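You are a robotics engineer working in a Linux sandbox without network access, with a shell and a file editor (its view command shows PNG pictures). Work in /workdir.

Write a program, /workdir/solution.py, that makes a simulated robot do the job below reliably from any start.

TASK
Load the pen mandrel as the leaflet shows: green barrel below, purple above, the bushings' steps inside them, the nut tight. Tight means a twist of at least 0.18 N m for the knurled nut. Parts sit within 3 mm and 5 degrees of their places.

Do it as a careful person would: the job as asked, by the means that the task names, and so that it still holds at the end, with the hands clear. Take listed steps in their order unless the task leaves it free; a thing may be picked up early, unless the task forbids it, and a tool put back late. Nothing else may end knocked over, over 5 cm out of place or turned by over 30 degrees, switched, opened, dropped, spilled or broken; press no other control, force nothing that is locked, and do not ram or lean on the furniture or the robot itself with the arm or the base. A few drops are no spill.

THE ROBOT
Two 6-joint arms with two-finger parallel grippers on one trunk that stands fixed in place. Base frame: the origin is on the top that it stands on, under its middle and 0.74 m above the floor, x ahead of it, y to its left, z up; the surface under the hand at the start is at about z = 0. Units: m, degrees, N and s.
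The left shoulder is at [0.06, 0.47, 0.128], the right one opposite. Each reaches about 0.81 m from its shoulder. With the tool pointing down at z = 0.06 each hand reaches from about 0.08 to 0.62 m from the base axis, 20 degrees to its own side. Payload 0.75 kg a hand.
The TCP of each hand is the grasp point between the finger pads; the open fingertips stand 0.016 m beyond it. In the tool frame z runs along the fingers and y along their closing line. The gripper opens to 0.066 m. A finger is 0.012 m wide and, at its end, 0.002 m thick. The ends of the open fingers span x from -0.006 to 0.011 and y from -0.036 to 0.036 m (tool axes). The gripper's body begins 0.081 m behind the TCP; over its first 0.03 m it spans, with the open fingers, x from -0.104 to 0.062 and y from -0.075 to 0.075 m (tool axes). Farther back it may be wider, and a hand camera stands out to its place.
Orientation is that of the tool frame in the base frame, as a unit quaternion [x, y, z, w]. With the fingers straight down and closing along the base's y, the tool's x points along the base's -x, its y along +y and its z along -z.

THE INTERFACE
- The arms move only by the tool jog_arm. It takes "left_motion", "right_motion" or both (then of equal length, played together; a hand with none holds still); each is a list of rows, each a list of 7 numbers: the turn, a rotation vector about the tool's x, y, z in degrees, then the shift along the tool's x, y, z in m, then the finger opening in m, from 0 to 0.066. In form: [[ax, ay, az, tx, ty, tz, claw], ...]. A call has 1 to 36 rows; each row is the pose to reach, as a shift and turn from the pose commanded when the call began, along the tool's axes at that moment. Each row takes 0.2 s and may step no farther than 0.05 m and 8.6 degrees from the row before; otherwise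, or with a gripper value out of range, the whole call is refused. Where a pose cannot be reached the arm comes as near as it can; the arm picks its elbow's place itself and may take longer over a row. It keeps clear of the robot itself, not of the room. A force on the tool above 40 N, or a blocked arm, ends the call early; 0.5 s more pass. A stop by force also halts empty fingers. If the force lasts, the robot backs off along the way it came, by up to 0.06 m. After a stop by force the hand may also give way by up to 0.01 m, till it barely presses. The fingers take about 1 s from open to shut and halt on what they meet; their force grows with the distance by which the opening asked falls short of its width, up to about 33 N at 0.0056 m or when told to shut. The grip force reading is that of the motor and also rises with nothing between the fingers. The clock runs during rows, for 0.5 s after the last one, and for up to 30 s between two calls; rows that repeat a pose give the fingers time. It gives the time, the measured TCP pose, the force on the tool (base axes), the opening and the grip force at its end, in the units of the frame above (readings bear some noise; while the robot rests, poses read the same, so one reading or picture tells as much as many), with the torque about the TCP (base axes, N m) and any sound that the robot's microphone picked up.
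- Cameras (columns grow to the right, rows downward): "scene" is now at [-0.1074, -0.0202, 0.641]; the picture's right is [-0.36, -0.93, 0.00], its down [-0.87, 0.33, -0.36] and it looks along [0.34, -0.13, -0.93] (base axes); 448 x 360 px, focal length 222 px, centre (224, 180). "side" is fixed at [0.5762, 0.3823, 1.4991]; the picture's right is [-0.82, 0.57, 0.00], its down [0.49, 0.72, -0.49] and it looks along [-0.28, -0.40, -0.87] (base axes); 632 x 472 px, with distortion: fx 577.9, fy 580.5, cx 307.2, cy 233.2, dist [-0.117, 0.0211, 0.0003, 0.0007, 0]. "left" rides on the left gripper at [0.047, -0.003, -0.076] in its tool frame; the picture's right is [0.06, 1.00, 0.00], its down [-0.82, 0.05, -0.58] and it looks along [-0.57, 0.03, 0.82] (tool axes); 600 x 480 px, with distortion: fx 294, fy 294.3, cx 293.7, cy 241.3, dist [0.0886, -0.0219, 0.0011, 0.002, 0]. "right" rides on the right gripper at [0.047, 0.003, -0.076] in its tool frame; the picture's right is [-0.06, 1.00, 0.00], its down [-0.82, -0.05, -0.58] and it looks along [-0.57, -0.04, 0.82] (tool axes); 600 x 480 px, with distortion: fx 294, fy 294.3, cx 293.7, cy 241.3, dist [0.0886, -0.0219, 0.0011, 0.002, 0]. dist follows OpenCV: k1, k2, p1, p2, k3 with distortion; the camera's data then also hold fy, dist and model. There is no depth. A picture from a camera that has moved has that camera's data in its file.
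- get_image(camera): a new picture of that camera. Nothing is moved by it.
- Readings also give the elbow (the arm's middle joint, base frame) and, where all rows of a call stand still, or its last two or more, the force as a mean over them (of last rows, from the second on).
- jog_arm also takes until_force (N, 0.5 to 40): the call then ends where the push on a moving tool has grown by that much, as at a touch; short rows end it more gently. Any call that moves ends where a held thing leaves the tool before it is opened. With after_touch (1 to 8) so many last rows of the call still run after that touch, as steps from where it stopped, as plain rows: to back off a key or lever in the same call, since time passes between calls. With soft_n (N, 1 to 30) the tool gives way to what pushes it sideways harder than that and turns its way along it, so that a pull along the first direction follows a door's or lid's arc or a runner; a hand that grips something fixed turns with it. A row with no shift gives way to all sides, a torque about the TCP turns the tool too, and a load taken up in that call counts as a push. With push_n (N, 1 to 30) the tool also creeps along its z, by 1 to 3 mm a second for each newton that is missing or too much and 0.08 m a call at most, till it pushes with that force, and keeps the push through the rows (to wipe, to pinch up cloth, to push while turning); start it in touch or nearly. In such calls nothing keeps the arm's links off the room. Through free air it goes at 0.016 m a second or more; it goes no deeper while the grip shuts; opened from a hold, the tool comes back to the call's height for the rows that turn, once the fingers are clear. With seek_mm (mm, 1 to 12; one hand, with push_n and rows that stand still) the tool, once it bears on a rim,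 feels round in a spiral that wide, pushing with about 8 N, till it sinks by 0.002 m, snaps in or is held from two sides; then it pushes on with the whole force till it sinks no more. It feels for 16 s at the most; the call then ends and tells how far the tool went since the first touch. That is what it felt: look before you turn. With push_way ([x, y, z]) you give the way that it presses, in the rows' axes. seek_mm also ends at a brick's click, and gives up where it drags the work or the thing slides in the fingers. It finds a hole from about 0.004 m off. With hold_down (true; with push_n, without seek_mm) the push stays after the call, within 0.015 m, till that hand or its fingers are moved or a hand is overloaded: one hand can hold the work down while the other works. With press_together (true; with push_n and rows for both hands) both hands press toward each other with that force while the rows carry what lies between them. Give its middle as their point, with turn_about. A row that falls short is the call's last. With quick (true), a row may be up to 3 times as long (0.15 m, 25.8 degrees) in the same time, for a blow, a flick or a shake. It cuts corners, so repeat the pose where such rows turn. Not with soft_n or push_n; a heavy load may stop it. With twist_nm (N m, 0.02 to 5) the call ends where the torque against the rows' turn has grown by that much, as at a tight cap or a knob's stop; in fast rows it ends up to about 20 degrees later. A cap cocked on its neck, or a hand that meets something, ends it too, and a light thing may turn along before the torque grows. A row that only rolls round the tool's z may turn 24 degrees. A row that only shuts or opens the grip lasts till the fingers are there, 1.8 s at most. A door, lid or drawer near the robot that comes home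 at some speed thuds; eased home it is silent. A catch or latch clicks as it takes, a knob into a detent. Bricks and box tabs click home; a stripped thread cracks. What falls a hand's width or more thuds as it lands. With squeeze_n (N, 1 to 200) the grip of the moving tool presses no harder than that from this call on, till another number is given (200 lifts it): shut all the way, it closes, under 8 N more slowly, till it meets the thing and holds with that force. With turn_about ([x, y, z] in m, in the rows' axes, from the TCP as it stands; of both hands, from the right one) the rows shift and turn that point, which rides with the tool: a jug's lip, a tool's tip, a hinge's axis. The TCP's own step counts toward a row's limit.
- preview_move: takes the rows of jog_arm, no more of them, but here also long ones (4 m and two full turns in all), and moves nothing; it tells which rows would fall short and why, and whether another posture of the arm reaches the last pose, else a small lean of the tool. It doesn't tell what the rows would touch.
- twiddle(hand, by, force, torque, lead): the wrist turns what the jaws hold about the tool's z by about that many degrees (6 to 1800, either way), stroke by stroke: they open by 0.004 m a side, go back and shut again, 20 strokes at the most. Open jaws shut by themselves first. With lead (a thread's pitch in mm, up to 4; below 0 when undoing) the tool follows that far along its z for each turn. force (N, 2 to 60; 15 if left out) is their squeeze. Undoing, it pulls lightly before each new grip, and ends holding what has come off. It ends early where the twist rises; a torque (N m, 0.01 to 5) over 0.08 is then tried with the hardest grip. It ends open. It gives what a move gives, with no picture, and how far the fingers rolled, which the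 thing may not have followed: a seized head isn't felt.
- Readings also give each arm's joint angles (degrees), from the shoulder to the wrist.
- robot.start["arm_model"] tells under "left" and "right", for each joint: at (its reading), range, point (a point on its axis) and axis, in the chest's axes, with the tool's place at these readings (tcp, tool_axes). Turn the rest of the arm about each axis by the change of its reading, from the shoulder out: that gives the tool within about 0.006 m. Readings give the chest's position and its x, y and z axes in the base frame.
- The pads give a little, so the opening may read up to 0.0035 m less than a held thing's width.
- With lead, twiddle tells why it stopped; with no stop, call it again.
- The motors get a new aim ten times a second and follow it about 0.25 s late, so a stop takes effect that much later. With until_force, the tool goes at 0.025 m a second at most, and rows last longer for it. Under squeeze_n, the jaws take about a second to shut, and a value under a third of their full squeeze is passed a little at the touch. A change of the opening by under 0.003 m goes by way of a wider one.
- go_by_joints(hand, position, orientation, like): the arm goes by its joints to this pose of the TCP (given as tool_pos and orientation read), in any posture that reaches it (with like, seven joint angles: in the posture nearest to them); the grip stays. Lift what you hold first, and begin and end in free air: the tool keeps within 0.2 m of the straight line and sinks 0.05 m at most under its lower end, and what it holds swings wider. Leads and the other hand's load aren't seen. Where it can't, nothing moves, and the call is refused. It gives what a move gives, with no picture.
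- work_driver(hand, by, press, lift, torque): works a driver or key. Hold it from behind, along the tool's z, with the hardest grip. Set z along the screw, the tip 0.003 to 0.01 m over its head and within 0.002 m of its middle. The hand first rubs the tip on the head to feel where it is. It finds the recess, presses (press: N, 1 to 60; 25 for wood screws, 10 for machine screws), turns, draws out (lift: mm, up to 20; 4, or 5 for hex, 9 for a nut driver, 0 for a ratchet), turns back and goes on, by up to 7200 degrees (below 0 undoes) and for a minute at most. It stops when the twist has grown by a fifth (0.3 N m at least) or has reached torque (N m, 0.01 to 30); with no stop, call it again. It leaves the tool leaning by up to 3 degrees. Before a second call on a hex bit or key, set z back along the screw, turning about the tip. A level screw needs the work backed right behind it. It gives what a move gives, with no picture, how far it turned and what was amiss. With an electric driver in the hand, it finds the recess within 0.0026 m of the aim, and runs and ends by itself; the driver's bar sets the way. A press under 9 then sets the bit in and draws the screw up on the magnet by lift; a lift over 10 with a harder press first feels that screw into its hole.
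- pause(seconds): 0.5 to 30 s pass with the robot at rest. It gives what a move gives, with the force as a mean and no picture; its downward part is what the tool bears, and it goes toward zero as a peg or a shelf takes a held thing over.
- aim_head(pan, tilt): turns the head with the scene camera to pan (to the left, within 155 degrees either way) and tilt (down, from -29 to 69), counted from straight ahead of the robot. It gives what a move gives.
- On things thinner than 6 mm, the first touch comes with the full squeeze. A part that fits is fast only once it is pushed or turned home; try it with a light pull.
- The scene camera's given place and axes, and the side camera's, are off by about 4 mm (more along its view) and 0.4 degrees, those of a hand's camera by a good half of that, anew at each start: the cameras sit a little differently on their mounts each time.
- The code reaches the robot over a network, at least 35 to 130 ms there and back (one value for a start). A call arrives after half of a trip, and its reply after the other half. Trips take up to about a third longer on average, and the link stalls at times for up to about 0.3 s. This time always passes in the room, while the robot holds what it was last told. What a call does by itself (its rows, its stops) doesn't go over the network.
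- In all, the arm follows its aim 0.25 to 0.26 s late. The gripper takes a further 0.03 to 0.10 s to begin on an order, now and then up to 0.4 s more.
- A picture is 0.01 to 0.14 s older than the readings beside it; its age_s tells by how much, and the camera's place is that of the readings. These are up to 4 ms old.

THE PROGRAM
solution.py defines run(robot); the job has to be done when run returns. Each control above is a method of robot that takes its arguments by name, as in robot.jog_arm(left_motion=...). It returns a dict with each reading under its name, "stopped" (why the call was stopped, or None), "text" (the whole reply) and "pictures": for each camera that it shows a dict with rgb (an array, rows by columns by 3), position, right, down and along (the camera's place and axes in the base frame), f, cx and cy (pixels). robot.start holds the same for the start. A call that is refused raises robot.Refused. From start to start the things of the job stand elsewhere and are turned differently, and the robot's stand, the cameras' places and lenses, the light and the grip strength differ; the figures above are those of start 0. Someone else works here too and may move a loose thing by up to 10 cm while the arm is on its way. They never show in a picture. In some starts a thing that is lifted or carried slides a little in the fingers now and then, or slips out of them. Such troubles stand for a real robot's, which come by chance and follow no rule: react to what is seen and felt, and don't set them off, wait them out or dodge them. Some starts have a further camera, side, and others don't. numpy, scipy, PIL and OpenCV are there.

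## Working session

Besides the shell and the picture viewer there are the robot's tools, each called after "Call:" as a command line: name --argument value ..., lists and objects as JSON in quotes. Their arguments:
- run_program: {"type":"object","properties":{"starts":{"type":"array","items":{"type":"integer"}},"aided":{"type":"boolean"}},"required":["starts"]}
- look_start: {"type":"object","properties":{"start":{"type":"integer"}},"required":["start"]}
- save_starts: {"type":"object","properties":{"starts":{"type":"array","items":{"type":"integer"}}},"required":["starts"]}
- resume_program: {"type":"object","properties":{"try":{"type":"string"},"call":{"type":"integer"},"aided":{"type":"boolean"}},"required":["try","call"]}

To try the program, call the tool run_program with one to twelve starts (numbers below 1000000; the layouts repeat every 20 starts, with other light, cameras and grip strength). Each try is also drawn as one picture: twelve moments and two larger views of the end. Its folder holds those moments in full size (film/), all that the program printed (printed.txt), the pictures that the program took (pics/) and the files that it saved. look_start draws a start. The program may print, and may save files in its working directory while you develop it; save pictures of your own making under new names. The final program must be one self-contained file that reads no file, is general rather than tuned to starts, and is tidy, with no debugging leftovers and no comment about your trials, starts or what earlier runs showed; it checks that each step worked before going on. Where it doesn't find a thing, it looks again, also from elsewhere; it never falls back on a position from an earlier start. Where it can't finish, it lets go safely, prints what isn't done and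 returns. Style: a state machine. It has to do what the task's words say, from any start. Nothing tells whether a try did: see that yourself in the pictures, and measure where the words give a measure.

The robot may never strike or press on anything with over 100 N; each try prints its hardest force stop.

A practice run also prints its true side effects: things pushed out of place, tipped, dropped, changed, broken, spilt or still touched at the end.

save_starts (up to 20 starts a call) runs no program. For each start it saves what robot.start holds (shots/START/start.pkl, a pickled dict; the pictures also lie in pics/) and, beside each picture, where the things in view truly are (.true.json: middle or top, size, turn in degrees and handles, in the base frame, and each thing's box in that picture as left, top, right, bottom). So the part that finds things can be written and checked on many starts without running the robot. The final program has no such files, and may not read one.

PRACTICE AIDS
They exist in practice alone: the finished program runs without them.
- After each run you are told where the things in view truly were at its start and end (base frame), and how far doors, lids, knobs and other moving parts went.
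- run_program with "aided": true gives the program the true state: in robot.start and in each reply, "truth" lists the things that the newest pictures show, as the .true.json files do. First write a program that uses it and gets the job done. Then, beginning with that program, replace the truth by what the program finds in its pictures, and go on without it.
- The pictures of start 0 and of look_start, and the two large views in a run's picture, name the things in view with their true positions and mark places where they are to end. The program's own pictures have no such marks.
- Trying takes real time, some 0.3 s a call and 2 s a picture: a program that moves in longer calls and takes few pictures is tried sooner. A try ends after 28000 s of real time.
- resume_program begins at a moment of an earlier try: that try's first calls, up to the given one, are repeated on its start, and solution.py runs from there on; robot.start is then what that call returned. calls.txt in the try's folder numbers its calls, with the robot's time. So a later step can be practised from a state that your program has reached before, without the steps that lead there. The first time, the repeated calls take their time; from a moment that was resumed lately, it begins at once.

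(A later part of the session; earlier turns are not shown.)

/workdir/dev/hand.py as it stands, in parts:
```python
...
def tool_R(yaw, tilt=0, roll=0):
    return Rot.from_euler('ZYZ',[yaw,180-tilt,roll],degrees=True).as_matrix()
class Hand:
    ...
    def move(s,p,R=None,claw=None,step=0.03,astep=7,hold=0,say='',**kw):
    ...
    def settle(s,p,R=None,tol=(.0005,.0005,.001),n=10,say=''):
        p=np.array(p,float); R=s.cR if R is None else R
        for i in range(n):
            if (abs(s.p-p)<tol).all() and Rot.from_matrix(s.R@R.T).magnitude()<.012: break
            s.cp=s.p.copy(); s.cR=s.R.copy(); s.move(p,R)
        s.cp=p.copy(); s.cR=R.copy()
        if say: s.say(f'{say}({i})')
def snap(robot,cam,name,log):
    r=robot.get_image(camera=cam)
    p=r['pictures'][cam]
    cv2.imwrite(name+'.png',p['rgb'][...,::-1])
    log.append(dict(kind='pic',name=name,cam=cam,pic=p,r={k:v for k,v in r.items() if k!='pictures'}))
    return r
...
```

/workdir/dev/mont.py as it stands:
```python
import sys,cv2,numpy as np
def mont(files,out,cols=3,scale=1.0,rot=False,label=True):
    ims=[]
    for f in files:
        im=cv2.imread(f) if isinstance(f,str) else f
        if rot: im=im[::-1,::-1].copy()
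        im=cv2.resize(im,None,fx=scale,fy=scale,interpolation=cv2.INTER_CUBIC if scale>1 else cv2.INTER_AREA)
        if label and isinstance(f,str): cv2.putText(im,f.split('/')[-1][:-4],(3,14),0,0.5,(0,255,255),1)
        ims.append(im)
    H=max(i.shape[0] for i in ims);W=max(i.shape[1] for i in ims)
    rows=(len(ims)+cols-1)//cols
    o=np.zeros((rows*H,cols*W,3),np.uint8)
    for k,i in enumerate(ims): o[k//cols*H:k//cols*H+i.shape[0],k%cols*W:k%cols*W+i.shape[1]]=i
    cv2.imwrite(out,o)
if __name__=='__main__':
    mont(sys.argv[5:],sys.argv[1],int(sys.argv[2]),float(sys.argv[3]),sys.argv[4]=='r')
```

Call:
run_program --starts '[0]' --aided true

```text
start 0: the program ran to its end; ended at 71 s after 70 calls; force stops 0; side effects: none; picture: runs/005_start0/film.png
truly, at the start (base frame, m): black spacer middle [0.165, -0.12, 0.024], turned 90.0 degrees; end bushing middle [0.165, -0.4, 0.025], turned 90.0 degrees; green pen barrel middle [0.235, -0.37, 0.041], turned 90.0 degrees; double bushing middle [0.165, 0.0, 0.03], turned 90.0 degrees; purple pen barrel middle [0.235, -0.09, 0.036], turned 90.0 degrees; end bushing middle [0.165, -0.06, 0.027], turned 90.0 degrees; black spacer middle [0.165, -0.34, 0.024], turned 90.0 degrees; knurled nut middle [0.2, -0.46, 0.023], turned -90.0 degrees; mandrel leaflet middle [0.423, -0.329, 0.133], turned -91.0 degrees; blue t-shirt middle [0.342, 0.233, 0.031]; red t-shirt middle [0.668, -0.323, 0.031]; mandrel stand middle [0.2, -0.23, 0.126], turned -90.0 degrees; mandrel parts board middle [0.2, -0.23, 0.013], turned -90.0 degrees; folded green t-shirt middle [0.095, 0.195, 0.031], turned -89.0 degrees; folded green t-shirt middle [0.105, 0.199, 0.01], turned -91.0 degrees
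truly, at the end (base frame, m): black spacer middle [0.165, -0.12, 0.024], turned 90.0 degrees; end bushing middle [0.165, -0.4, 0.025], turned 90.0 degrees; green pen barrel middle [0.235, -0.37, 0.041], turned 90.0 degrees; double bushing middle [0.165, 0.0, 0.03], turned 90.0 degrees; purple pen barrel middle [0.235, -0.09, 0.036], turned 90.0 degrees; end bushing middle [0.165, -0.06, 0.027], turned 90.0 degrees; black spacer middle [0.2, -0.23, 0.06], turned 87.0 degrees; knurled nut middle [0.2, -0.46, 0.023], turned -90.0 degrees; mandrel stand middle [0.2, -0.23, 0.126], turned -90.0 degrees; mandrel parts board middle [0.2, -0.23, 0.013], turned -90.0 degrees; mandrel leaflet middle [0.423, -0.329, 0.133], turned -91.0 degrees; folded green t-shirt middle [0.095, 0.195, 0.031], turned -89.0 degrees; folded green t-shirt middle [0.105, 0.199, 0.01], turned -91.0 degrees; blue t-shirt middle [0.342, 0.233, 0.031]
hover(7) t 37.1 p [ 0.2017 -0.2279  0.281 ] err [-0.   0.4 -0.7] rot [-0.2  0.1 -0.1] f [2.7 4.6 0.6] w 0.0175 10.2 
    truth black spacer [0.165, -0.12, 0.024] tilt 0 [0.014, 0.034] yaw 90.0
    truth black spacer [0.199, -0.228, 0.271] tilt 0 [0.261, 0.281] yaw 98.0
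    truth mandrel stand [0.2, -0.23, 0.126] tilt 0 [0.016, 0.237] yaw -90.0
hover(9) t 47.2 p [ 0.2014 -0.2274  0.2685] err [-0.3  0.8 -0.2] rot [-0.   0.  -0.1] f [-0.6 -0.5  1.7] w 0.0175 10.1 
hover(9) t 55.9 p [ 0.2016 -0.2284  0.2612] err [-0.1 -0.2  0.5] rot [ 0.1 -0.  -0.3] f [-1.1  0.1  1.5] w 0.0175 9.8 
    truth black spacer [0.165, -0.12, 0.024] tilt 0 [0.014, 0.034] yaw 90.0
    truth black spacer [0.199, -0.229, 0.251] tilt 0 [0.241, 0.261] yaw 97.0
    truth mandrel stand [0.2, -0.23, 0.126] tilt 0 [0.016, 0.237] yaw -90.0
in t 57.3 p [ 0.2015 -0.2287  0.2577] err [-0.2 -0.5  1. ] rot [-0.1 -0.  -0.3] f [1.  1.3 3.5] w 0.0175 9.8 
in t 58.3 p [ 0.2018 -0.2291  0.2543] err [ 0.1 -0.9  1.6] rot [-0.2  0.1 -0.3] f [1.3 1.5 3. ] w 0.0175 9.7 
in t 59.4 p [ 0.2017 -0.2286  0.2487] err [ 0.  -0.4 -0. ] rot [-0.2  0.1 -0.4] f [0.9 0.6 4.2] w 0.0175 10.2 
in t 60.6 p [ 0.2018 -0.2288  0.242 ] err [ 0.1 -0.6  0.3] rot [-0.3  0.1 -0.3] f [1.5 1.  5.9] w 0.0175 9.9 
in t 62.1 p [ 0.2019 -0.2291  0.2321] err [ 0.2 -0.9  0.4] rot [-0.1 -0.  -0.5] f [0.5 0.9 3.9] w 0.0175 9.6 
    truth black spacer [0.165, -0.12, 0.024] tilt 0 [0.014, 0.034] yaw 90.0
    truth black spacer [0.2, -0.23, 0.222] tilt 1 [0.212, 0.232] yaw 97.0
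    truth mandrel stand [0.2, -0.23, 0.126] tilt 0 [0.016, 0.237] yaw -90.0
in t 64.3 p [ 0.2019 -0.2295  0.2082] err [ 0.2 -1.3  1.5] rot [ 0.  -0.1 -0.4] f [2.3 3.6 3.6] w 0.0175 9.7 
in t 66.5 p [ 0.2019 -0.2291  0.1683] err [ 0.2 -0.9  1.6] rot [-0.  -0.2 -0.2] f [0.3 0.9 4.2] w 0.0175 9.7 
    truth black spacer [0.165, -0.12, 0.024] tilt 0 [0.014, 0.034] yaw 90.0
    truth black spacer [0.2, -0.23, 0.158] tilt 1 [0.148, 0.168] yaw 97.0
    truth mandrel stand [0.2, -0.23, 0.126] tilt 0 [0.016, 0.237] yaw -90.0
open t 69.1 p [ 0.2003 -0.2288  0.1672] err [-1.4 -0.6  0.6] rot [0.1 0.3 0.3] f [-0.8  1.7  3. ] w 0.0397 0.1 ['heard: thud']
    truth black spacer [0.165, -0.12, 0.024] tilt 0 [0.014, 0.034] yaw 90.0
    truth black spacer [0.2, -0.23, 0.06] tilt 0 [0.05, 0.07] yaw 87.0
    truth mandrel stand [0.2, -0.23, 0.126] tilt 0 [0.016, 0.237] yaw -90.0
up t 71.1 p [ 0.2005 -0.2291  0.2825] err [-1.2 -0.9 -4.1] rot [-0.2  0.4 -0.2] f [-1.6 -3.  -3.3] w 0.0397 0.1
```

```bash
cd /workdir; R=runs/005_start0; head -7 $R/printed.txt; python3 dev/mont.py view/b.png 3 1 r $R/pre.png $R/grip.png $R/hover_r.png $R/hover_l.png $R/deep_l.png $R/deep_r.png
```

```text
left t 5.7 p [ 0.2382 -0.0345  0.1922] err [-1.8  5.5 -7.8] rot [ 1.3 -0.5  0. ] f [-3.7  6.  -0.8] w 0.0661 0.0 
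above(9) t 19.9 p [ 0.1665 -0.3376  0.0703] err [-0.4  0.   0.3] rot [ 0.1 -0.  -0.1] f [-0.2 -1.2  2.2] w 0.0398 0.1 
down(2) t 23.0 p [ 0.167  -0.3374  0.0346] err [ 0.1  0.2 -0.4] rot [0.  0.  0.4] f [0.9 1.1 2.6] w 0.0398 0.0 
grip t 26.8 p [ 0.167  -0.3385  0.0337] err [ 0.1 -0.8 -1.3] rot [0.1 0.2 0.4] f [-0.1  0.5  4.1] w 0.0175 9.9 
held [0.0024 0.0006 0.0197]
lift t 29.5 p [ 0.1659 -0.3404  0.284 ] err [-1.  -2.7 -6. ] rot [-0.1  0.1 -0.7] f [-2.1 -2.8 -4.5] w 0.0175 10.0 
hover(7) t 37.1 p [ 0.2017 -0.2279  0.281 ] err [-0.   0.4 -0.7] rot [-0.2  0.1 -0.1] f [2.7 4.6 0.6] w 0.0175 10.2 
```

View /workdir/view/b.png

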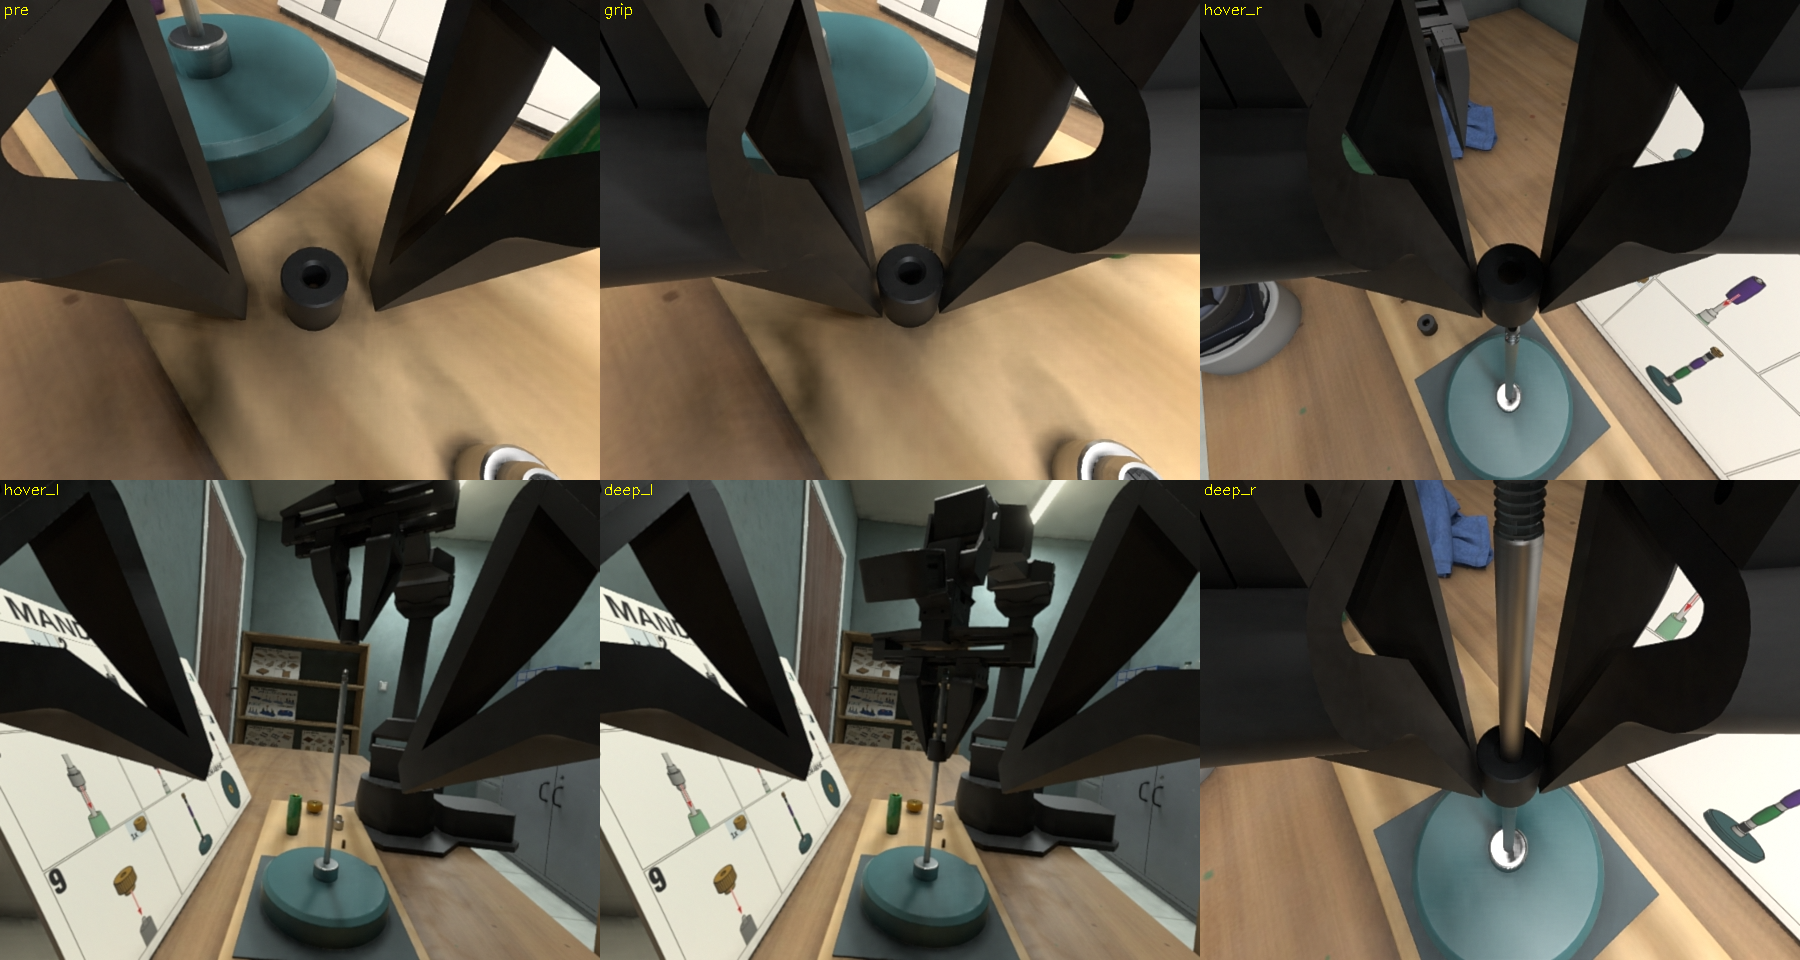

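```bash
cd /workdir
cat > dev/e5.py <<'E'
def run(robot):
    log=[]
    A=Hand(robot,'right',log,[.2,.08,-.14,-1.11,-.13,-3.8]); L=Hand(robot,'left',log)
    def look(n,*names,left=False):
        r=snap(robot,'right',n+'_r',log)
        if left: r=snap(robot,'left',n+'_l',log)
        for t in r.get('truth',[]):
            if abs(t['centre'][0]-.2)<.03 and abs(t['centre'][1]+.23)<.03 and 'board' not in t['name']: print('    truth',t['name'],t['centre'],'tilt',t.get('tilt'),t.get('foot_top_z'),'yaw',t.get('yaw'))
    L.move([0.3,0.3,0.25],tool_R(-60,30)); L.move([0.27,0.13,0.20],tool_R(-100,55),say='left')
    A.move([0.3,-0.47,0.3])
    J=[('spA',.165,-.34,.014,.034,.05),('ebA',.165,-.4,.014,.034,.07),('green',.235,-.37,.014,.050,.083),('dbl',.165,0,.016,.043,.129),('purple',.235,-.09,.014,.045,.149),('ebB',.165,-.06,.016,.043,.185),('spB',.165,-.12,.014,.034,.206),('nut',.2,-.46,.014,.034,.237)]
    for n,x,y,z0,zg,seat in J:
        print('==',n)
        X=np.array([.003 if n!='nut' else .001,0,0]); part=np.array([x,y,0]); R=tool_R(np.degrees(np.arctan2(y+.47,x-.06))); g=part-R@X
        A.move(g+[0,0,.275],tool_R(np.degrees(np.arctan2(y+.47,x-.06)),10 if y>-.1 else 0),claw=.045)
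        A.move(g+[0,0,zg+.04],R); A.settle(g+[0,0,zg+.04],R,tol=.0012)
        A.move(g+[0,0,zg],R,step=.01); A.settle(g+[0,0,zg],R,tol=.0008,say='down'); snap(robot,'right',n+'_pre',log)
        A.move(A.cp,claw=0,hold=6,say='grip',squeeze_n=12); snap(robot,'right',n+'_grip',log)
        hp=A.R.T@(part+[0,0,z0]-A.p)
        A.move(g+[0,0,.15]); A.move(g+[0,0,.3],tool_R(np.degrees(np.arctan2(y+.47,x-.06)),10 if y>-.1 else 0),say='lift')
        R=tool_R(60); rod=np.array([.2,-.23,.237]); g=rod-R@hp
        A.move(g+[0,0,.03],R); A.settle(g+[0,0,.03],R,tol=.0012,say='hover'); look(n+'_hover')
        A.move(g+[0,0,.004],step=.008); A.settle(g+[0,0,.004],R,tol=(.0007,.0007,.0015),say='near')
        if n=='nut': break
        A.move(g+[0,0,-.008],step=.003,say='in')
        A.move(g+[0,0,-.02],step=.004,say='in'); look(n+'_in')
        gz=g[2]-.237+seat
        if gz<.17:
            A.move([g[0],g[1],.19],step=.01,say='in',squeeze_n=4)
            piv=np.array([hp[0],hp[1],.007]); c=A.cp+R@piv
            for k in range(1,8):
                Rk=tool_R(60,55*k/7); A.move(c-Rk@piv,Rk,astep=4,say='piv' if k%3==1 else '')
            look(n+'_piv',left=True)
            A.move(A.cp+[0,0,gz-.19+.006],step=.01,say='low'); look(n+'_low',left=True)
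            A.move(A.cp,claw=.04,hold=5,say='open'); look(n+'_open')
            A.move(A.cp+[0,0,.27-A.cp[2]],say='up'); A.move(A.cp,R)
        else:
            A.move([g[0],g[1],gz+.004],step=.006,say='low'); look(n+'_low')
            A.move(A.cp,claw=.04,hold=5,say='open'); look(n+'_open')
            A.move([g[0],g[1],.275],say='up')
    look('end',left=True)
    pickle.dump(log,open('log.pkl','wb'))
E
cat dev/hand.py dev/e5.py > solution.py
```

```text
(no output)
```

Call:
run_program --starts '[0]' --aided true

```text
start 0: the program ran to its end; ended at 366 s after 330 calls; force stops 3, the hardest at 51 N; side effects: mandrel nut is still touched; picture: runs/006_start0/film.png
truly, at the start (base frame, m): black spacer middle [0.165, -0.12, 0.024], turned 90.0 degrees; end bushing middle [0.165, -0.4, 0.025], turned 90.0 degrees; green pen barrel middle [0.235, -0.37, 0.041], turned 90.0 degrees; double bushing middle [0.165, 0.0, 0.03], turned 90.0 degrees; purple pen barrel middle [0.235, -0.09, 0.036], turned 90.0 degrees; end bushing middle [0.165, -0.06, 0.027], turned 90.0 degrees; black spacer middle [0.165, -0.34, 0.024], turned 90.0 degrees; knurled nut middle [0.2, -0.46, 0.023], turned -90.0 degrees; mandrel leaflet middle [0.423, -0.329, 0.133], turned -91.0 degrees; blue t-shirt middle [0.342, 0.233, 0.031]; red t-shirt middle [0.668, -0.323, 0.031]; mandrel stand middle [0.2, -0.23, 0.126], turned -90.0 degrees; mandrel parts board middle [0.2, -0.23, 0.013], turned -90.0 degrees; folded green t-shirt middle [0.095, 0.195, 0.031], turned -89.0 degrees; folded green t-shirt middle [0.105, 0.199, 0.01], turned -91.0 degrees
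truly, at the end (base frame, m): black spacer middle [0.2, -0.23, 0.199], turned 73.0 degrees; end bushing middle [0.165, -0.4, 0.025], turned 90.0 degrees; green pen barrel middle [0.201, -0.23, 0.097], turned 130.0 degrees; double bushing middle [0.2, -0.23, 0.131], turned 58.0 degrees; purple pen barrel middle [0.201, -0.228, 0.167], turned 98.0 degrees; end bushing middle [0.127, 0.002, 0.022], turned 169.0 degrees; black spacer middle [0.2, -0.23, 0.06], turned 97.0 degrees; knurled nut middle [0.199, -0.228, 0.248], turned -34.0 degrees; blue t-shirt middle [0.342, 0.233, 0.031]; mandrel stand middle [0.2, -0.23, 0.126], turned -90.0 degrees; folded green t-shirt middle [0.095, 0.195, 0.031], turned -89.0 degrees; mandrel parts board middle [0.2, -0.23, 0.013], turned -90.0 degrees; folded green t-shirt middle [0.105, 0.199, 0.01], turned -91.0 degrees; mandrel leaflet middle [0.423, -0.329, 0.133], turned -91.0 degrees
 3, the hardest at 51 N']
    truth black spacer [0.2, -0.23, 0.199] tilt 1 [0.189, 0.209] yaw 73.0
    truth green pen barrel [0.201, -0.23, 0.097] tilt 1 [0.07, 0.124] yaw 130.0
    truth double bushing [0.2, -0.23, 0.131] tilt 1 [0.117, 0.145] yaw 58.0
    truth purple pen barrel [0.201, -0.228, 0.167] tilt 1 [0.145, 0.189] yaw 98.0
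    truth black spacer [0.2, -0.23, 0.06] tilt 1 [0.05, 0.07] yaw 97.0
    truth mandrel stand [0.2, -0.23, 0.126] tilt 0 [0.016, 0.237] yaw -90.0
up t 332.0 p [ 0.1992 -0.2326  0.274 ] err [-2.6 -4.3 -1. ] rot [ 0.2 -0.2 -0.1] f [-0.9 -3.1 -4.7] w 0.0408 0.1 ['stops so far: 3, the hardest at 51 N']
== nut
down(1) t 342.1 p [ 0.2015 -0.4601  0.0336] err [ 0.5 -0.2 -0.4] rot [-0.  -0.3  0.3] f [0.3 0.  3.9] w 0.0453 0.1 ['stops so far: 3, the hardest at 51 N']
grip t 345.7 p [ 0.2011 -0.4602  0.0321] err [ 0.1 -0.2 -1.9] rot [ 0.1  0.2 -0.2] f [ 3.4 -1.5  2.4] w 0.0274 9.9 ['stops so far: 3, the hardest at 51 N']
lift t 349.3 p [ 0.2013 -0.4608  0.2951] err [ 0.3 -0.9 -4.9] rot [-0.1  0.3 -1.1] f [-1.7  0.2 -5.7] w 0.0274 9.9 ['stops so far: 3, the hardest at 51 N']
hover(5) t 355.8 p [ 0.1996 -0.2295  0.2846] err [-1.1 -0.3 -0.5] rot [0.3 0.1 0. ] f [3.  5.7 4.2] w 0.0274 9.9 ['stops so far: 3, the hardest at 51 N']
    truth black spacer [0.2, -0.23, 0.199] tilt 1 [0.189, 0.209] yaw 73.0
    truth green pen barrel [0.201, -0.23, 0.097] tilt 1 [0.07, 0.124] yaw 130.0
    truth double bushing [0.2, -0.23, 0.131] tilt 1 [0.117, 0.145] yaw 58.0
    truth purple pen barrel [0.201, -0.228, 0.167] tilt 1 [0.145, 0.189] yaw 98.0
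    truth black spacer [0.2, -0.23, 0.06] tilt 1 [0.05, 0.07] yaw 97.0
    truth knurled nut [0.199, -0.228, 0.275] tilt 0 [0.266, 0.284] yaw -34.0
    truth mandrel stand [0.2, -0.23, 0.126] tilt 0 [0.016, 0.237] yaw -90.0
near(9) t 365.9 p [ 0.2001 -0.2296  0.2579] err [-0.6 -0.4 -1.2] rot [-0.2  0.4 -0. ] f [-0.5 -1.1 -2.8] w 0.0274 10.0 ['stops so far: 3, the hardest at 51 N']
    truth black spacer [0.2, -0.23, 0.199] tilt 1 [0.189, 0.209] yaw 73.0
    truth green pen barrel [0.201, -0.23, 0.097] tilt 1 [0.07, 0.124] yaw 130.0
    truth double bushing [0.2, -0.23, 0.131] tilt 1 [0.117, 0.145] yaw 58.0
    truth purple pen barrel [0.201, -0.228, 0.167] tilt 1 [0.145, 0.189] yaw 98.0
    truth black spacer [0.2, -0.23, 0.06] tilt 1 [0.05, 0.07] yaw 97.0
    truth knurled nut [0.199, -0.228, 0.248] tilt 0 [0.239, 0.257] yaw -34.0
    truth mandrel stand [0.2, -0.23, 0.126] tilt 0 [0.016, 0.237] yaw -90.0
```

```bash
cd /workdir; R=runs/006_start0; sed -e "s/\['stops so far[^]]*\]//" $R/printed.txt | awk '/^== spB/{exit} {print}' | grep -v 'stand.*tilt 0' | cut -c1-230 | awk '!/truth/ || !seen[$0]++' | grep -v '^hover\|^lift\|^up'
```

```text
left t 4.7 p [0.2672 0.1348 0.197 ] err [-2.8  4.8 -3. ] rot [ 1.1 -0.6  0.3] f [-5.4  2.8 -2.4] w 0.0661 0.0 
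== spA
down(1) t 15.5 p [ 0.1668 -0.337   0.0336] err [-0.   0.7 -0.4] rot [ 0.  0. -0.] f [0.  0.2 4.3] w 0.0451 0.0 
grip t 19.6 p [ 0.1671 -0.3379  0.0324] err [ 0.3 -0.3 -1.6] rot [-0.3  0.2 -0. ] f [0.5 0.6 4.6] w 0.0176 9.5 
    truth black spacer [0.2, -0.227, 0.277] tilt 1 [0.267, 0.288] yaw 97.0
near(4) t 31.2 p [ 0.2016 -0.228   0.2602] err [-0.1 -0.3  0.9] rot [ 0.2  0.1 -0.1] f [ 0.3  0.2 -4.5] w 0.0176 9.6 
in t 32.9 p [ 0.2021 -0.2275  0.255 ] err [0.4 0.3 7.6] rot [ 0.7 -0.2 -0.4] f [3.2 2.1 7.2] w 0.0176 9.8 
in t 34.1 p [ 0.2021 -0.2286  0.2443] err [ 0.4 -0.9  8.9] rot [ 0.9 -0.4 -0.5] f [ 0.6 -1.   4.4] w 0.0176 9.7 
    truth black spacer [0.2, -0.229, 0.235] tilt 1 [0.225, 0.246] yaw 96.0
in t 35.9 p [ 0.2027 -0.2281  0.1997] err [ 1.  -0.4  9.7] rot [ 1.1 -0.6 -0.4] f [ 0.  -1.3  4.9] w 0.0181 4.0 
piv t 37.0 p [ 0.2023 -0.2288  0.1952] err [ 1.  -0.2  4.9] rot [-0.1 -0.3 -0.4] f [2.  2.1 2.3] w 0.018 3.9 
piv t 40.2 p [ 0.2004 -0.2312  0.1952] err [0.7 0.1 4.7] rot [-0.8 -1.8 -1.1] f [2.  1.4 3. ] w 0.0181 4.4 
piv t 43.3 p [ 0.1989 -0.2338  0.1943] err [ 0.6 -0.   4.9] rot [-0.7 -2.4 -2.6] f [3.4 2.1 2.3] w 0.0181 3.9 
    truth black spacer [0.2, -0.23, 0.187] tilt 2 [0.177, 0.198] yaw 93.0
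low t 46.8 p [ 0.201  -0.2311  0.0826] err [2.7 2.7 8.8] rot [-0.3 -2.4 -1.2] f [ 0.3 -2.7  5.7] w 0.0181 4.0 
    truth black spacer [0.2, -0.23, 0.077] tilt 2 [0.067, 0.088] yaw 96.0
open t 49.4 p [ 0.2007 -0.2311  0.0822] err [2.5 2.7 8.4] rot [-0.4 -2.5 -1.1] f [0.  0.8 2. ] w 0.0399 0.1 
    truth black spacer [0.2, -0.23, 0.06] tilt 0 [0.05, 0.07] yaw 97.0
== ebA
down(9) t 72.7 p [ 0.1671 -0.3983  0.0729] err [-0.4  0.1 38.9] rot [ 0.   0.5 -0.2] f [-1.7 -0.1  1.1] w 0.0449 0.1 ["right hand out of reach, approached as far as the arm can: row 1 (row 1: the arm would meet the robot's body; s
grip t 77.3 p [ 0.1674 -0.3985  0.0727] err [-0.1 -0.1 38.7] rot [ 0.2  0.3 -0. ] f [0.9 1.2 1.1] w 0.0008 0.0 
near(9) t 94.5 p [ 0.2015 -0.2283  0.299 ] err [ 0.4 -0.8 -0.7] rot [ 0.2 -0.1 -0.3] f [2.3 6.5 2.6] w 0.0008 0.1 
in t 96.2 p [ 0.2017 -0.2277  0.2877] err [ 0.6 -0.2 -0. ] rot [ 0.1 -0.  -0.3] f [4.4 5.1 4.4] w 0.0008 0.0 
in t 97.6 p [ 0.2016 -0.2283  0.2754] err [ 0.5 -0.8 -0.3] rot [ 0.1 -0.  -0.2] f [3.8 6.8 5. ] w 0.0008 0.1 
in t 99.7 p [ 0.2006 -0.23    0.2541] err [-0.5 -2.4 64.1] rot [ 3.7 -2.  -0.4] f [-1.7 -2.9 -2.6] w 0.0008 0.0 
piv t 100.5 p [ 0.2008 -0.2299  0.2544] err [ 0.7  0.9 -0. ] rot [-0.8  0.3 -0.1] f [3.5 4.4 6.3] w 0.0008 0.0 
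piv t 103.7 p [ 0.1985 -0.2335  0.2555] err [-0.1  0.   1. ] rot [-1.2 -1.1 -0.6] f [1.9 0.3 5.8] w 0.0008 0.1 
piv t 106.8 p [ 0.1968 -0.2349  0.2547] err [-0.4  1.   1.4] rot [-2.  -2.1 -1.5] f [2.  3.3 3.9] w 0.0008 0.0 
low t 109.0 p [ 0.1974 -0.2268  0.2501] err [ 0.2  9.1 52.1] rot [ 4.4 -5.7 -0.2] f [-0.7 -1.4 -3.4] w 0.0007 0.1 
open t 111.8 p [ 0.1968 -0.2263  0.2504] err [-0.6  0.5  0.3] rot [0.  0.  0.1] f [-1.8 -1.9 -1.8] w 0.0404 0.1 
== green
down(1) t 123.2 p [ 0.2382 -0.368   0.0504] err [0.6 0.5 0.4] rot [-0.  -0.2  0.1] f [ 0.1 -0.3  2. ] w 0.0454 0.1 
grip t 127.2 p [ 0.2373 -0.3691  0.049 ] err [-0.3 -0.5 -1. ] rot [-0.1  0.1  0. ] f [2.8 2.  5.1] w 0.0199 10.0 
    truth green pen barrel [0.199, -0.229, 0.293] tilt 3 [0.265, 0.32] yaw 122.0
near(0) t 139.8 p [ 0.2016 -0.2279  0.2775] err [0.1 0.2 1.4] rot [ 0.1 -0.2  0.3] f [2.8 5.8 2.7] w 0.0199 9.9 
in t 141.4 p [ 0.2015 -0.2279  0.2646] err [-0.   0.2  0.5] rot [-0.1 -0.3  0.3] f [4.4 6.  4.5] w 0.0199 9.7 
in t 143.4 p [ 0.2017 -0.2273  0.2534] err [0.1 0.7 1.3] rot [ 0.2 -0.4  0.3] f [4.2 5.3 4.1] w 0.0198 10.0 
    truth green pen barrel [0.2, -0.228, 0.245] tilt 1 [0.217, 0.272] yaw 124.0
in t 145.6 p [ 0.2016 -0.2274  0.1939] err [0.1 0.7 3.9] rot [ 1.1 -0.8  0.5] f [0.  0.4 2.7] w 0.0201 4.2 
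piv t 146.8 p [ 0.2017 -0.2284  0.1905] err [0.7 0.5 0.3] rot [-0.1 -0.5  0.6] f [4.1 5.  2.1] w 0.0196 3.5 
piv t 149.9 p [ 0.1991 -0.2316  0.1926] err [-0.5 -0.1  2.3] rot [-0.9 -2.   0. ] f [2.5 4.2 2.9] w 0.0196 3.2 
piv t 153.1 p [ 0.1975 -0.2341  0.1914] err [-0.7 -0.1  2.4] rot [-1.4 -2.8 -1.6] f [2.1 3.3 2.3] w 0.0197 3.0 
    truth green pen barrel [0.2, -0.228, 0.184] tilt 3 [0.156, 0.212] yaw 130.0
low t 155.8 p [ 0.2001 -0.2331  0.1297] err [1.9 0.8 6.7] rot [-0.3 -3.  -0.8] f [-1.1  0.7  1.7] w 0.0197 2.6 
    truth green pen barrel [0.201, -0.228, 0.123] tilt 3 [0.095, 0.15] yaw 131.0
open t 158.2 p [ 0.1999 -0.2333  0.1293] err [1.8 0.6 6.3] rot [-0.4 -3.2 -0.8] f [0.4 0.8 1.5] w 0.0399 0.1 
    truth green pen barrel [0.203, -0.229, 0.097] tilt 0 [0.07, 0.124] yaw 130.0
== dbl
down(9) t 184.2 p [0.1669 0.0035 0.0436] err [1.2 0.6 0.6] rot [-0.  -0.2 -0.1] f [ 0.  -3.4 -1. ] w 0.0446 0.0 
grip t 188.4 p [0.1665 0.004  0.044 ] err [0.9 1.1 1. ] rot [ 0.  -0.2 -0.4] f [-0.5 -2.5  0.3] w 0.0151 9.8 
    truth double bushing [0.199, -0.229, 0.28] tilt 2 [0.266, 0.295] yaw 72.0
near(1) t 200.6 p [ 0.2023 -0.2262  0.2694] err [-0.4  0.4  0.3] rot [-0.1 -0.1  0.1] f [2.8 6.6 4.9] w 0.0151 10.2 
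in t 202.2 p [ 0.2027 -0.2267  0.2579] err [ 0.  -0.1  0.8] rot [-0.1 -0.1  0.1] f [4.2 6.1 2.7] w 0.0151 9.4 
in t 203.5 p [ 0.2027 -0.227   0.2497] err [ 0.1 -0.4  4.6] rot [ 0.7 -0.6  0.1] f [3.  4.3 9.4] w 0.0152 10.3 
    truth double bushing [0.2, -0.229, 0.237] tilt 2 [0.222, 0.251] yaw 71.0
in t 205.5 p [ 0.2028 -0.2274  0.1959] err [ 0.1 -0.8  5.9] rot [ 0.8 -0.7  0.1] f [0.2 0.6 3.1] w 0.0155 4.0 
piv t 206.6 p [ 0.2029 -0.2281  0.192 ] err [ 0.7 -0.6  1.5] rot [-0.3 -0.2  0.4] f [3.4 4.2 2.5] w 0.0155 3.0 
piv t 209.7 p [ 0.2007 -0.2309  0.1929] err [ 0.1 -0.6  1.7] rot [-0.9 -1.5 -0.2] f [2.2 3.3 1.7] w 0.0154 3.3 
piv t 213.0 p [ 0.1991 -0.2332  0.1921] err [ 0.2 -0.   1.6] rot [-1.2 -2.7 -2. ] f [3.7 2.6 3.2] w 0.0155 3.9 
    truth double bushing [0.2, -0.23, 0.18] tilt 2 [0.166, 0.194] yaw 58.0
low t 214.6 p [ 0.199  -0.2332  0.1711] err [ 0.1 -0.   7.5] rot [-0.5 -3.1 -1.1] f [-0.3 -0.8  3.8] w 0.0152 3.0 
    truth double bushing [0.2, -0.23, 0.159] tilt 1 [0.144, 0.173] yaw 59.0
open t 217.2 p [ 0.1983 -0.2336  0.1696] err [-0.7 -0.4  6. ] rot [-0.6 -2.9 -1.1] f [-0.2 -0.3  0.6] w 0.0401 0.1 
    truth green pen barrel [0.202, -0.23, 0.097] tilt 2 [0.07, 0.124] yaw 130.0
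    truth double bushing [0.2, -0.23, 0.131] tilt 2 [0.117, 0.145] yaw 58.0
    truth black spacer [0.2, -0.23, 0.06] tilt 1 [0.05, 0.07] yaw 97.0
== purple
down(9) t 235.7 p [ 0.2371 -0.0862  0.0458] err [0.8 1.1 0.8] rot [ 0.1 -0.2 -0.1] f [ 4.1  8.5 -2.5] w 0.0453 0.1 
grip t 239.7 p [ 0.2369 -0.0871  0.0464] err [0.7 0.2 1.4] rot [-0.  -0.2 -0.1] f [2.6 5.6 0. ] w 0.02 10.7 
    truth purple pen barrel [0.2, -0.228, 0.289] tilt 2 [0.267, 0.312] yaw 91.0
near(4) t 253.2 p [ 0.2019 -0.2269  0.2749] err [-0.4  0.3  1.5] rot [ 0.3 -0.3  0.3] f [-2.2 -4.3 -4.3] w 0.0198 9.4 
in t 255.3 p [ 0.2031 -0.2263  0.2645] err [0.8 1.  3.1] rot [ 0.3 -0.2  0.4] f [1.3 3.5 1.3] w 0.0198 10.1 
in t 257.1 p [ 0.2033 -0.2259  0.2526] err [1.  1.4 3.2] rot [ 0.3 -0.2  0.4] f [1.6 2.9 2.8] w 0.0192 9.6 
    truth purple pen barrel [0.2, -0.227, 0.243] tilt 1 [0.22, 0.265] yaw 94.0
low t 260.1 p [ 0.2039 -0.2255  0.1917] err [1.6 1.8 6.3] rot [ 0.7 -0.4  0.5] f [ 0.  -0.8  3.2] w 0.0192 9.9 
    truth purple pen barrel [0.201, -0.227, 0.181] tilt 1 [0.159, 0.203] yaw 95.0
open t 262.5 p [ 0.204  -0.2251  0.191 ] err [1.7 2.2 5.6] rot [ 0.7 -0.4  0.5] f [ 0.1 -1.6  2.5] w 0.0405 0.0 
    truth green pen barrel [0.202, -0.23, 0.097] tilt 1 [0.07, 0.124] yaw 130.0
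    truth double bushing [0.2, -0.23, 0.131] tilt 1 [0.117, 0.145] yaw 58.0
    truth purple pen barrel [0.201, -0.228, 0.167] tilt 1 [0.145, 0.189] yaw 98.0
== ebB
down(9) t 278.6 p [ 0.165  -0.0576  0.0429] err [-0.8 -0.5 -0.1] rot [-0.2  0.   0.3] f [-0.9 -0.1 -2.2] w 0.0452 0.0 
grip t 283.0 p [ 0.1668 -0.0563  0.0434] err [1.  0.8 0.4] rot [ 0.2 -0.1  0.1] f [-0.2 -2.   0.7] w 0.0154 9.4 
near(1) t 292.8 p [ 0.2031 -0.2276  0.2676] err [ 0.3 -0.7 -0.8] rot [ 0.2 -0.1  0.2] f [4.2 5.7 4.4] w 0.0 19.2 
in t 294.5 p [ 0.2029 -0.2267  0.2568] err [0.2 0.2 0.4] rot [ 0.2 -0.1  0.1] f [3.5 6.3 3.3] w 0.0 19.5 
in t 295.7 p [ 0.2025 -0.2272  0.2539] err [-0.2 -0.3  9.5] rot [ 1.7 -1.1  0.1] f [ 2.1  2.4 16.1] w 0.0 18.9 
low t 297.3 p [ 0.2017 -0.2275  0.2543] err [-1.1 -0.6 38. ] rot [ 3.7 -2.   0.2] f [-1.7 -2.5 -3.1] w 0.0 0.0 
open t 299.9 p [ 0.2018 -0.228   0.2544] err [ 0.1 -0.5  0.1] rot [-0.2  0.  -0. ] f [-2.3 -3.2 -2.2] w 0.04 0.0 
```

```bash
cd /workdir
R=runs/006_start0; python3 - <<'E'
import pickle,numpy as np
np.set_printoptions(precision=4,suppress=True,linewidth=200)
L=pickle.load(open('/workdir/runs/006_start0/log.pkl','rb'))
for l in L:
    if l['kind']=='move' and 278<l['r']['time']<293:
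        r=l['r']; t=r['text'].split('\n')
        x=[a for a in t if not a.startswith(('time','left_','right_','chest','head','right joints','stops so'))]
        print(r['time'],l['p'],r['right_ft_force'],r['right_opening'],r['right_grasp_force'],r['stopped'],x,[ (t['centre'],t['tilt']) for t in r.get('truth',[]) if t['name']=='end bushing' and t['centre'][1]>-.3])
E
python3 dev/mont.py view/b.png 4 0.75 r $R/ebB_pre.png $R/ebB_grip.png $R/dbl_grip.png $R/dbl_hover_r.png $R/green_hover_r.png $R/nut_hover_r.png $R/spA_low_r.png $R/spA_low_l.png
```

```text
278.6 [ 0.165  -0.0576  0.0429] [-0.9, -0.1, -2.2] 0.0452 0.0 None [] [([0.165, -0.06, 0.027], 180)]
283.0 [ 0.1668 -0.0563  0.0434] [-0.2, -2.0, 0.7] 0.0154 9.4 None [] [([0.164, -0.06, 0.027], 180)]
285.6 [ 0.1658 -0.0579  0.1462] [-1.3, -3.7, -2.0] 0.0 18.8 stopped in row 4 (right hand): the held thing left the tool; the commanded pose is now the measured one ['heard: thud', 'stopped in row 4 (right hand): the held thing left the tool; the commanded pose is now the measured one'] [([0.127, 0.002, 0.022], 90)]
287.5 [ 0.1668 -0.0553  0.2914] [1.4, 1.7, -3.5] 0.0 19.1 None [] [([0.127, 0.002, 0.022], 90)]
289.5 [ 0.2009 -0.2253  0.2943] [3.5, 7.2, 3.7] 0.0 19.2 None [] [([0.127, 0.002, 0.022], 90)]
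290.4 [ 0.2037 -0.2279  0.2942] [2.2, 4.2, 0.8] 0.0 19.5 None [] [([0.127, 0.002, 0.022], 90)]
292.0 [ 0.2041 -0.2288  0.2685] [4.4, 7.0, 4.3] 0.0 19.5 None [] [([0.127, 0.002, 0.022], 90)]
292.8 [ 0.2031 -0.2276  0.2676] [4.2, 5.7, 4.4] 0.0 19.2 None [] [([0.127, 0.002, 0.022], 90)]
```

View /workdir/view/b.png

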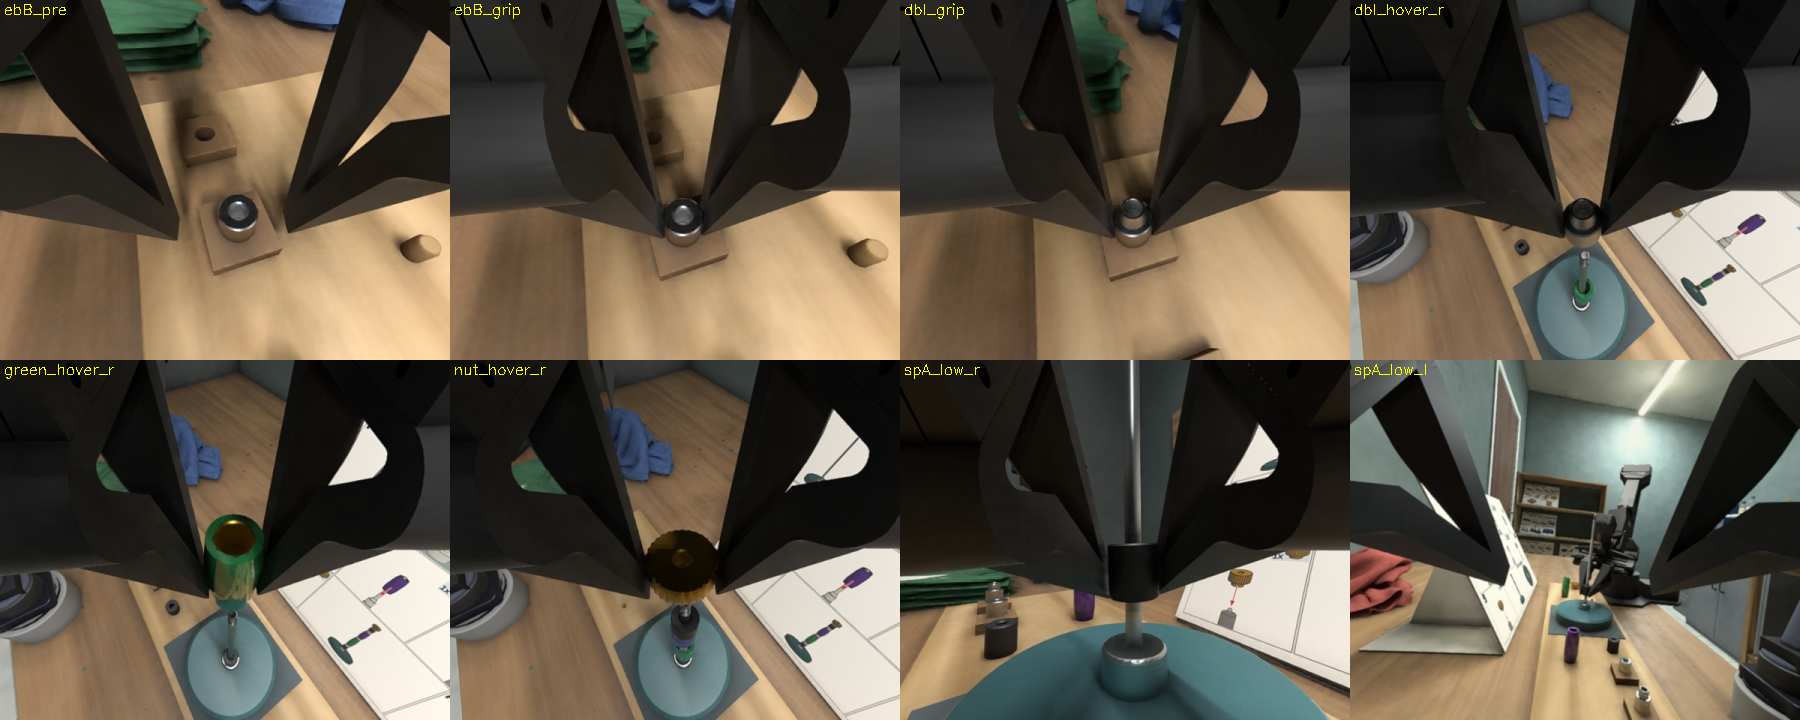

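```bash
cd /workdir; grep -n -E " (27[6-9]|28[0-6])\.[0-9] s" runs/006_start0/calls.txt; cat > dev/e6.py <<'E'
def run(robot):
    log=[]
    A=Hand(robot,'right',log,[.2,.08,-.14,-1.11,-.13,-3.8])
    A.claw=.045
    r=A.move(A.cp,claw=0,hold=6,say='grip',squeeze_n=200)
    p=A.p.copy()
    for z in (.01,.02,.04,.06,.08,.10,.12,.14,.16,.2,.24):
        r=A.move(p+[0,0,z],step=.01,say='lift')
        print([ (t['centre'],t['tilt']) for t in r.get('truth',[]) if t['name']=='end bushing' and t['centre'][1]>-.3])
        if r['stopped']: break
    snap(robot,'right','end',log)
E
cat dev/hand.py dev/e6.py > solution.py
```

```text
248:248 276.0 s jog_arm
249:249 276.9 s jog_arm
250:250 277.7 s jog_arm
251:251 278.6 s jog_arm
252:252 278.7 s get_image
253:253 283.0 s jog_arm
254:254 283.1 s get_image
255:255 285.6 s jog_arm
```

Call:
resume_program --try "006_start0" --call 251 --aided true

```text
start 0: the program ran to its end; ended at 291 s after 13 calls; force stops 2, the hardest at 52 N; side effects: mandrel bush2 is still touched; picture: runs/007_start0/film.png
truly, at the start (base frame, m): black spacer middle [0.165, -0.12, 0.024], turned 90.0 degrees; end bushing middle [0.165, -0.4, 0.025], turned 90.0 degrees; green pen barrel middle [0.235, -0.37, 0.041], turned 90.0 degrees; double bushing middle [0.165, 0.0, 0.03], turned 90.0 degrees; purple pen barrel middle [0.235, -0.09, 0.036], turned 90.0 degrees; end bushing middle [0.165, -0.06, 0.027], turned 90.0 degrees; black spacer middle [0.165, -0.34, 0.024], turned 90.0 degrees; knurled nut middle [0.2, -0.46, 0.023], turned -90.0 degrees; mandrel leaflet middle [0.423, -0.329, 0.133], turned -91.0 degrees; blue t-shirt middle [0.342, 0.233, 0.031]; red t-shirt middle [0.668, -0.323, 0.031];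 mandrel stand middle [0.2, -0.23, 0.126], turned -90.0 degrees; mandrel parts board middle [0.2, -0.23, 0.013], turned -90.0 degrees; folded green t-shirt middle [0.095, 0.195, 0.031], turned -89.0 degrees; folded green t-shirt middle [0.105, 0.199, 0.01], turned -91.0 degrees
truly, at the end (base frame, m): black spacer middle [0.165, -0.12, 0.024], turned 90.0 degrees; end bushing middle [0.165, -0.4, 0.025], turned 90.0 degrees; green pen barrel middle [0.202, -0.23, 0.097], turned 130.0 degrees; double bushing middle [0.2, -0.23, 0.138], turned 59.0 degrees; purple pen barrel middle [0.201, -0.23, 0.167], turned 95.0 degrees; end bushing middle [0.165, -0.062, 0.271], turned 87.0 degrees; black spacer middle [0.2, -0.23, 0.06], turned 96.0 degrees; knurled nut middle [0.2, -0.46, 0.023], turned -90.0 degrees; blue t-shirt middle [0.342, 0.233, 0.031]; folded green t-shirt middle [0.095, 0.195, 0.031], turned -89.0 degrees; folded green t-shirt middle [0.105, 0.199, 0.01], turned -91.0 degrees; mandrel stand middle [0.2, -0.23, 0.126], turned -90.0 degrees; mandrel parts board middle [0.2, -0.23, 0.013], turned -90.0 degrees; mandrel leaflet middle [0.423, -0.329, 0.133], turned -91.0 degrees
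grip t 278.1 p [ 0.167  -0.0561  0.0431] err [-0.4  0.3  0.4] rot [0.  0.2 0.2] f [ 0.4 -1.1  0.8] w 0.0145 32.6 ['stops so far: 2, the hardest at 52 N']
lift t 279.1 p [ 0.167  -0.0568  0.0468] err [ 0.  -0.7 -6.3] rot [-0.6  0.4 -0. ] f [ 0.3  2.  -6.4] w 0.0145 33.0 ['stops so far: 2, the hardest at 52 N']
[([0.165, -0.06, 0.031], 179)]
lift t 280.0 p [ 0.1668 -0.058   0.0571] err [-0.3 -1.9 -6. ] rot [-0.7  0.5  0. ] f [ 0.3  0.9 -5.5] w 0.0145 33.4 ['stops so far: 2, the hardest at 52 N']
[([0.164, -0.062, 0.041], 179)]
lift t 281.2 p [ 0.1667 -0.0579  0.0768] err [-0.4 -1.8 -6.3] rot [-0.8  0.4 -0. ] f [ 0.5  0.9 -5.6] w 0.0145 32.3 ['stops so far: 2, the hardest at 52 N']
[([0.164, -0.062, 0.061], 179)]
lift t 282.6 p [ 0.1666 -0.0594  0.0964] err [-0.4 -3.3 -6.7] rot [-0.7  0.3 -0.3] f [ 0.8  2.4 -5.3] w 0.0145 33.4 ['stops so far: 2, the hardest at 52 N']
[([0.164, -0.063, 0.08], 179)]
lift t 283.6 p [ 0.167  -0.0601  0.1162] err [-0.  -4.  -6.9] rot [-0.6  0.2 -0.6] f [ 0.7  1.4 -4.9] w 0.0146 33.1 ['stops so far: 2, the hardest at 52 N']
[([0.164, -0.063, 0.099], 179)]
lift t 284.9 p [ 0.1674 -0.0582  0.1372] err [ 0.4 -2.1 -5.9] rot [-0.7  0.3 -0.6] f [ 0.5  2.  -5.8] w 0.0149 33.0 ['stops so far: 2, the hardest at 52 N']
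[([0.165, -0.062, 0.12], 179)]
lift t 285.9 p [ 0.1678 -0.0574  0.1576] err [ 0.8 -1.3 -5.5] rot [-0.7  0.2 -0.7] f [ 1.   2.3 -4.6] w 0.0149 33.3 ['stops so far: 2, the hardest at 52 N']
[([0.165, -0.061, 0.14], 179)]
lift t 287.1 p [ 0.1676 -0.0579  0.1766] err [ 0.6 -1.8 -6.5] rot [-0.6  0.1 -0.8] f [ 0.7  2.4 -4.6] w 0.0149 32.8 ['stops so far: 2, the hardest at 52 N']
[([0.165, -0.061, 0.16], 179)]
lift t 288.2 p [ 0.1681 -0.0566  0.1974] err [ 1.1 -0.5 -5.7] rot [-0.6  0.1 -0.8] f [ 0.9  1.5 -4.3] w 0.0149 33.5 ['stops so far: 2, the hardest at 52 N']
[([0.165, -0.06, 0.18], 179)]
lift t 289.6 p [ 0.1676 -0.0567  0.2427] err [ 0.6 -0.6 -0.4] rot [ 0.1 -0.1 -0.8] f [-0.9 -3.1 -4.8] w 0.0149 33.0 ['stops so far: 2, the hardest at 52 N']
[([0.165, -0.06, 0.226], 180)]
lift t 291.1 p [ 0.167  -0.0588  0.288 ] err [-0.  -2.7  4.9] rot [ 0.7 -0.3 -1.2] f [-2.7 -7.9 -6.1] w 0.0149 32.7 ['stops so far: 2, the hardest at 52 N']
[([0.165, -0.062, 0.271], 179)]
```

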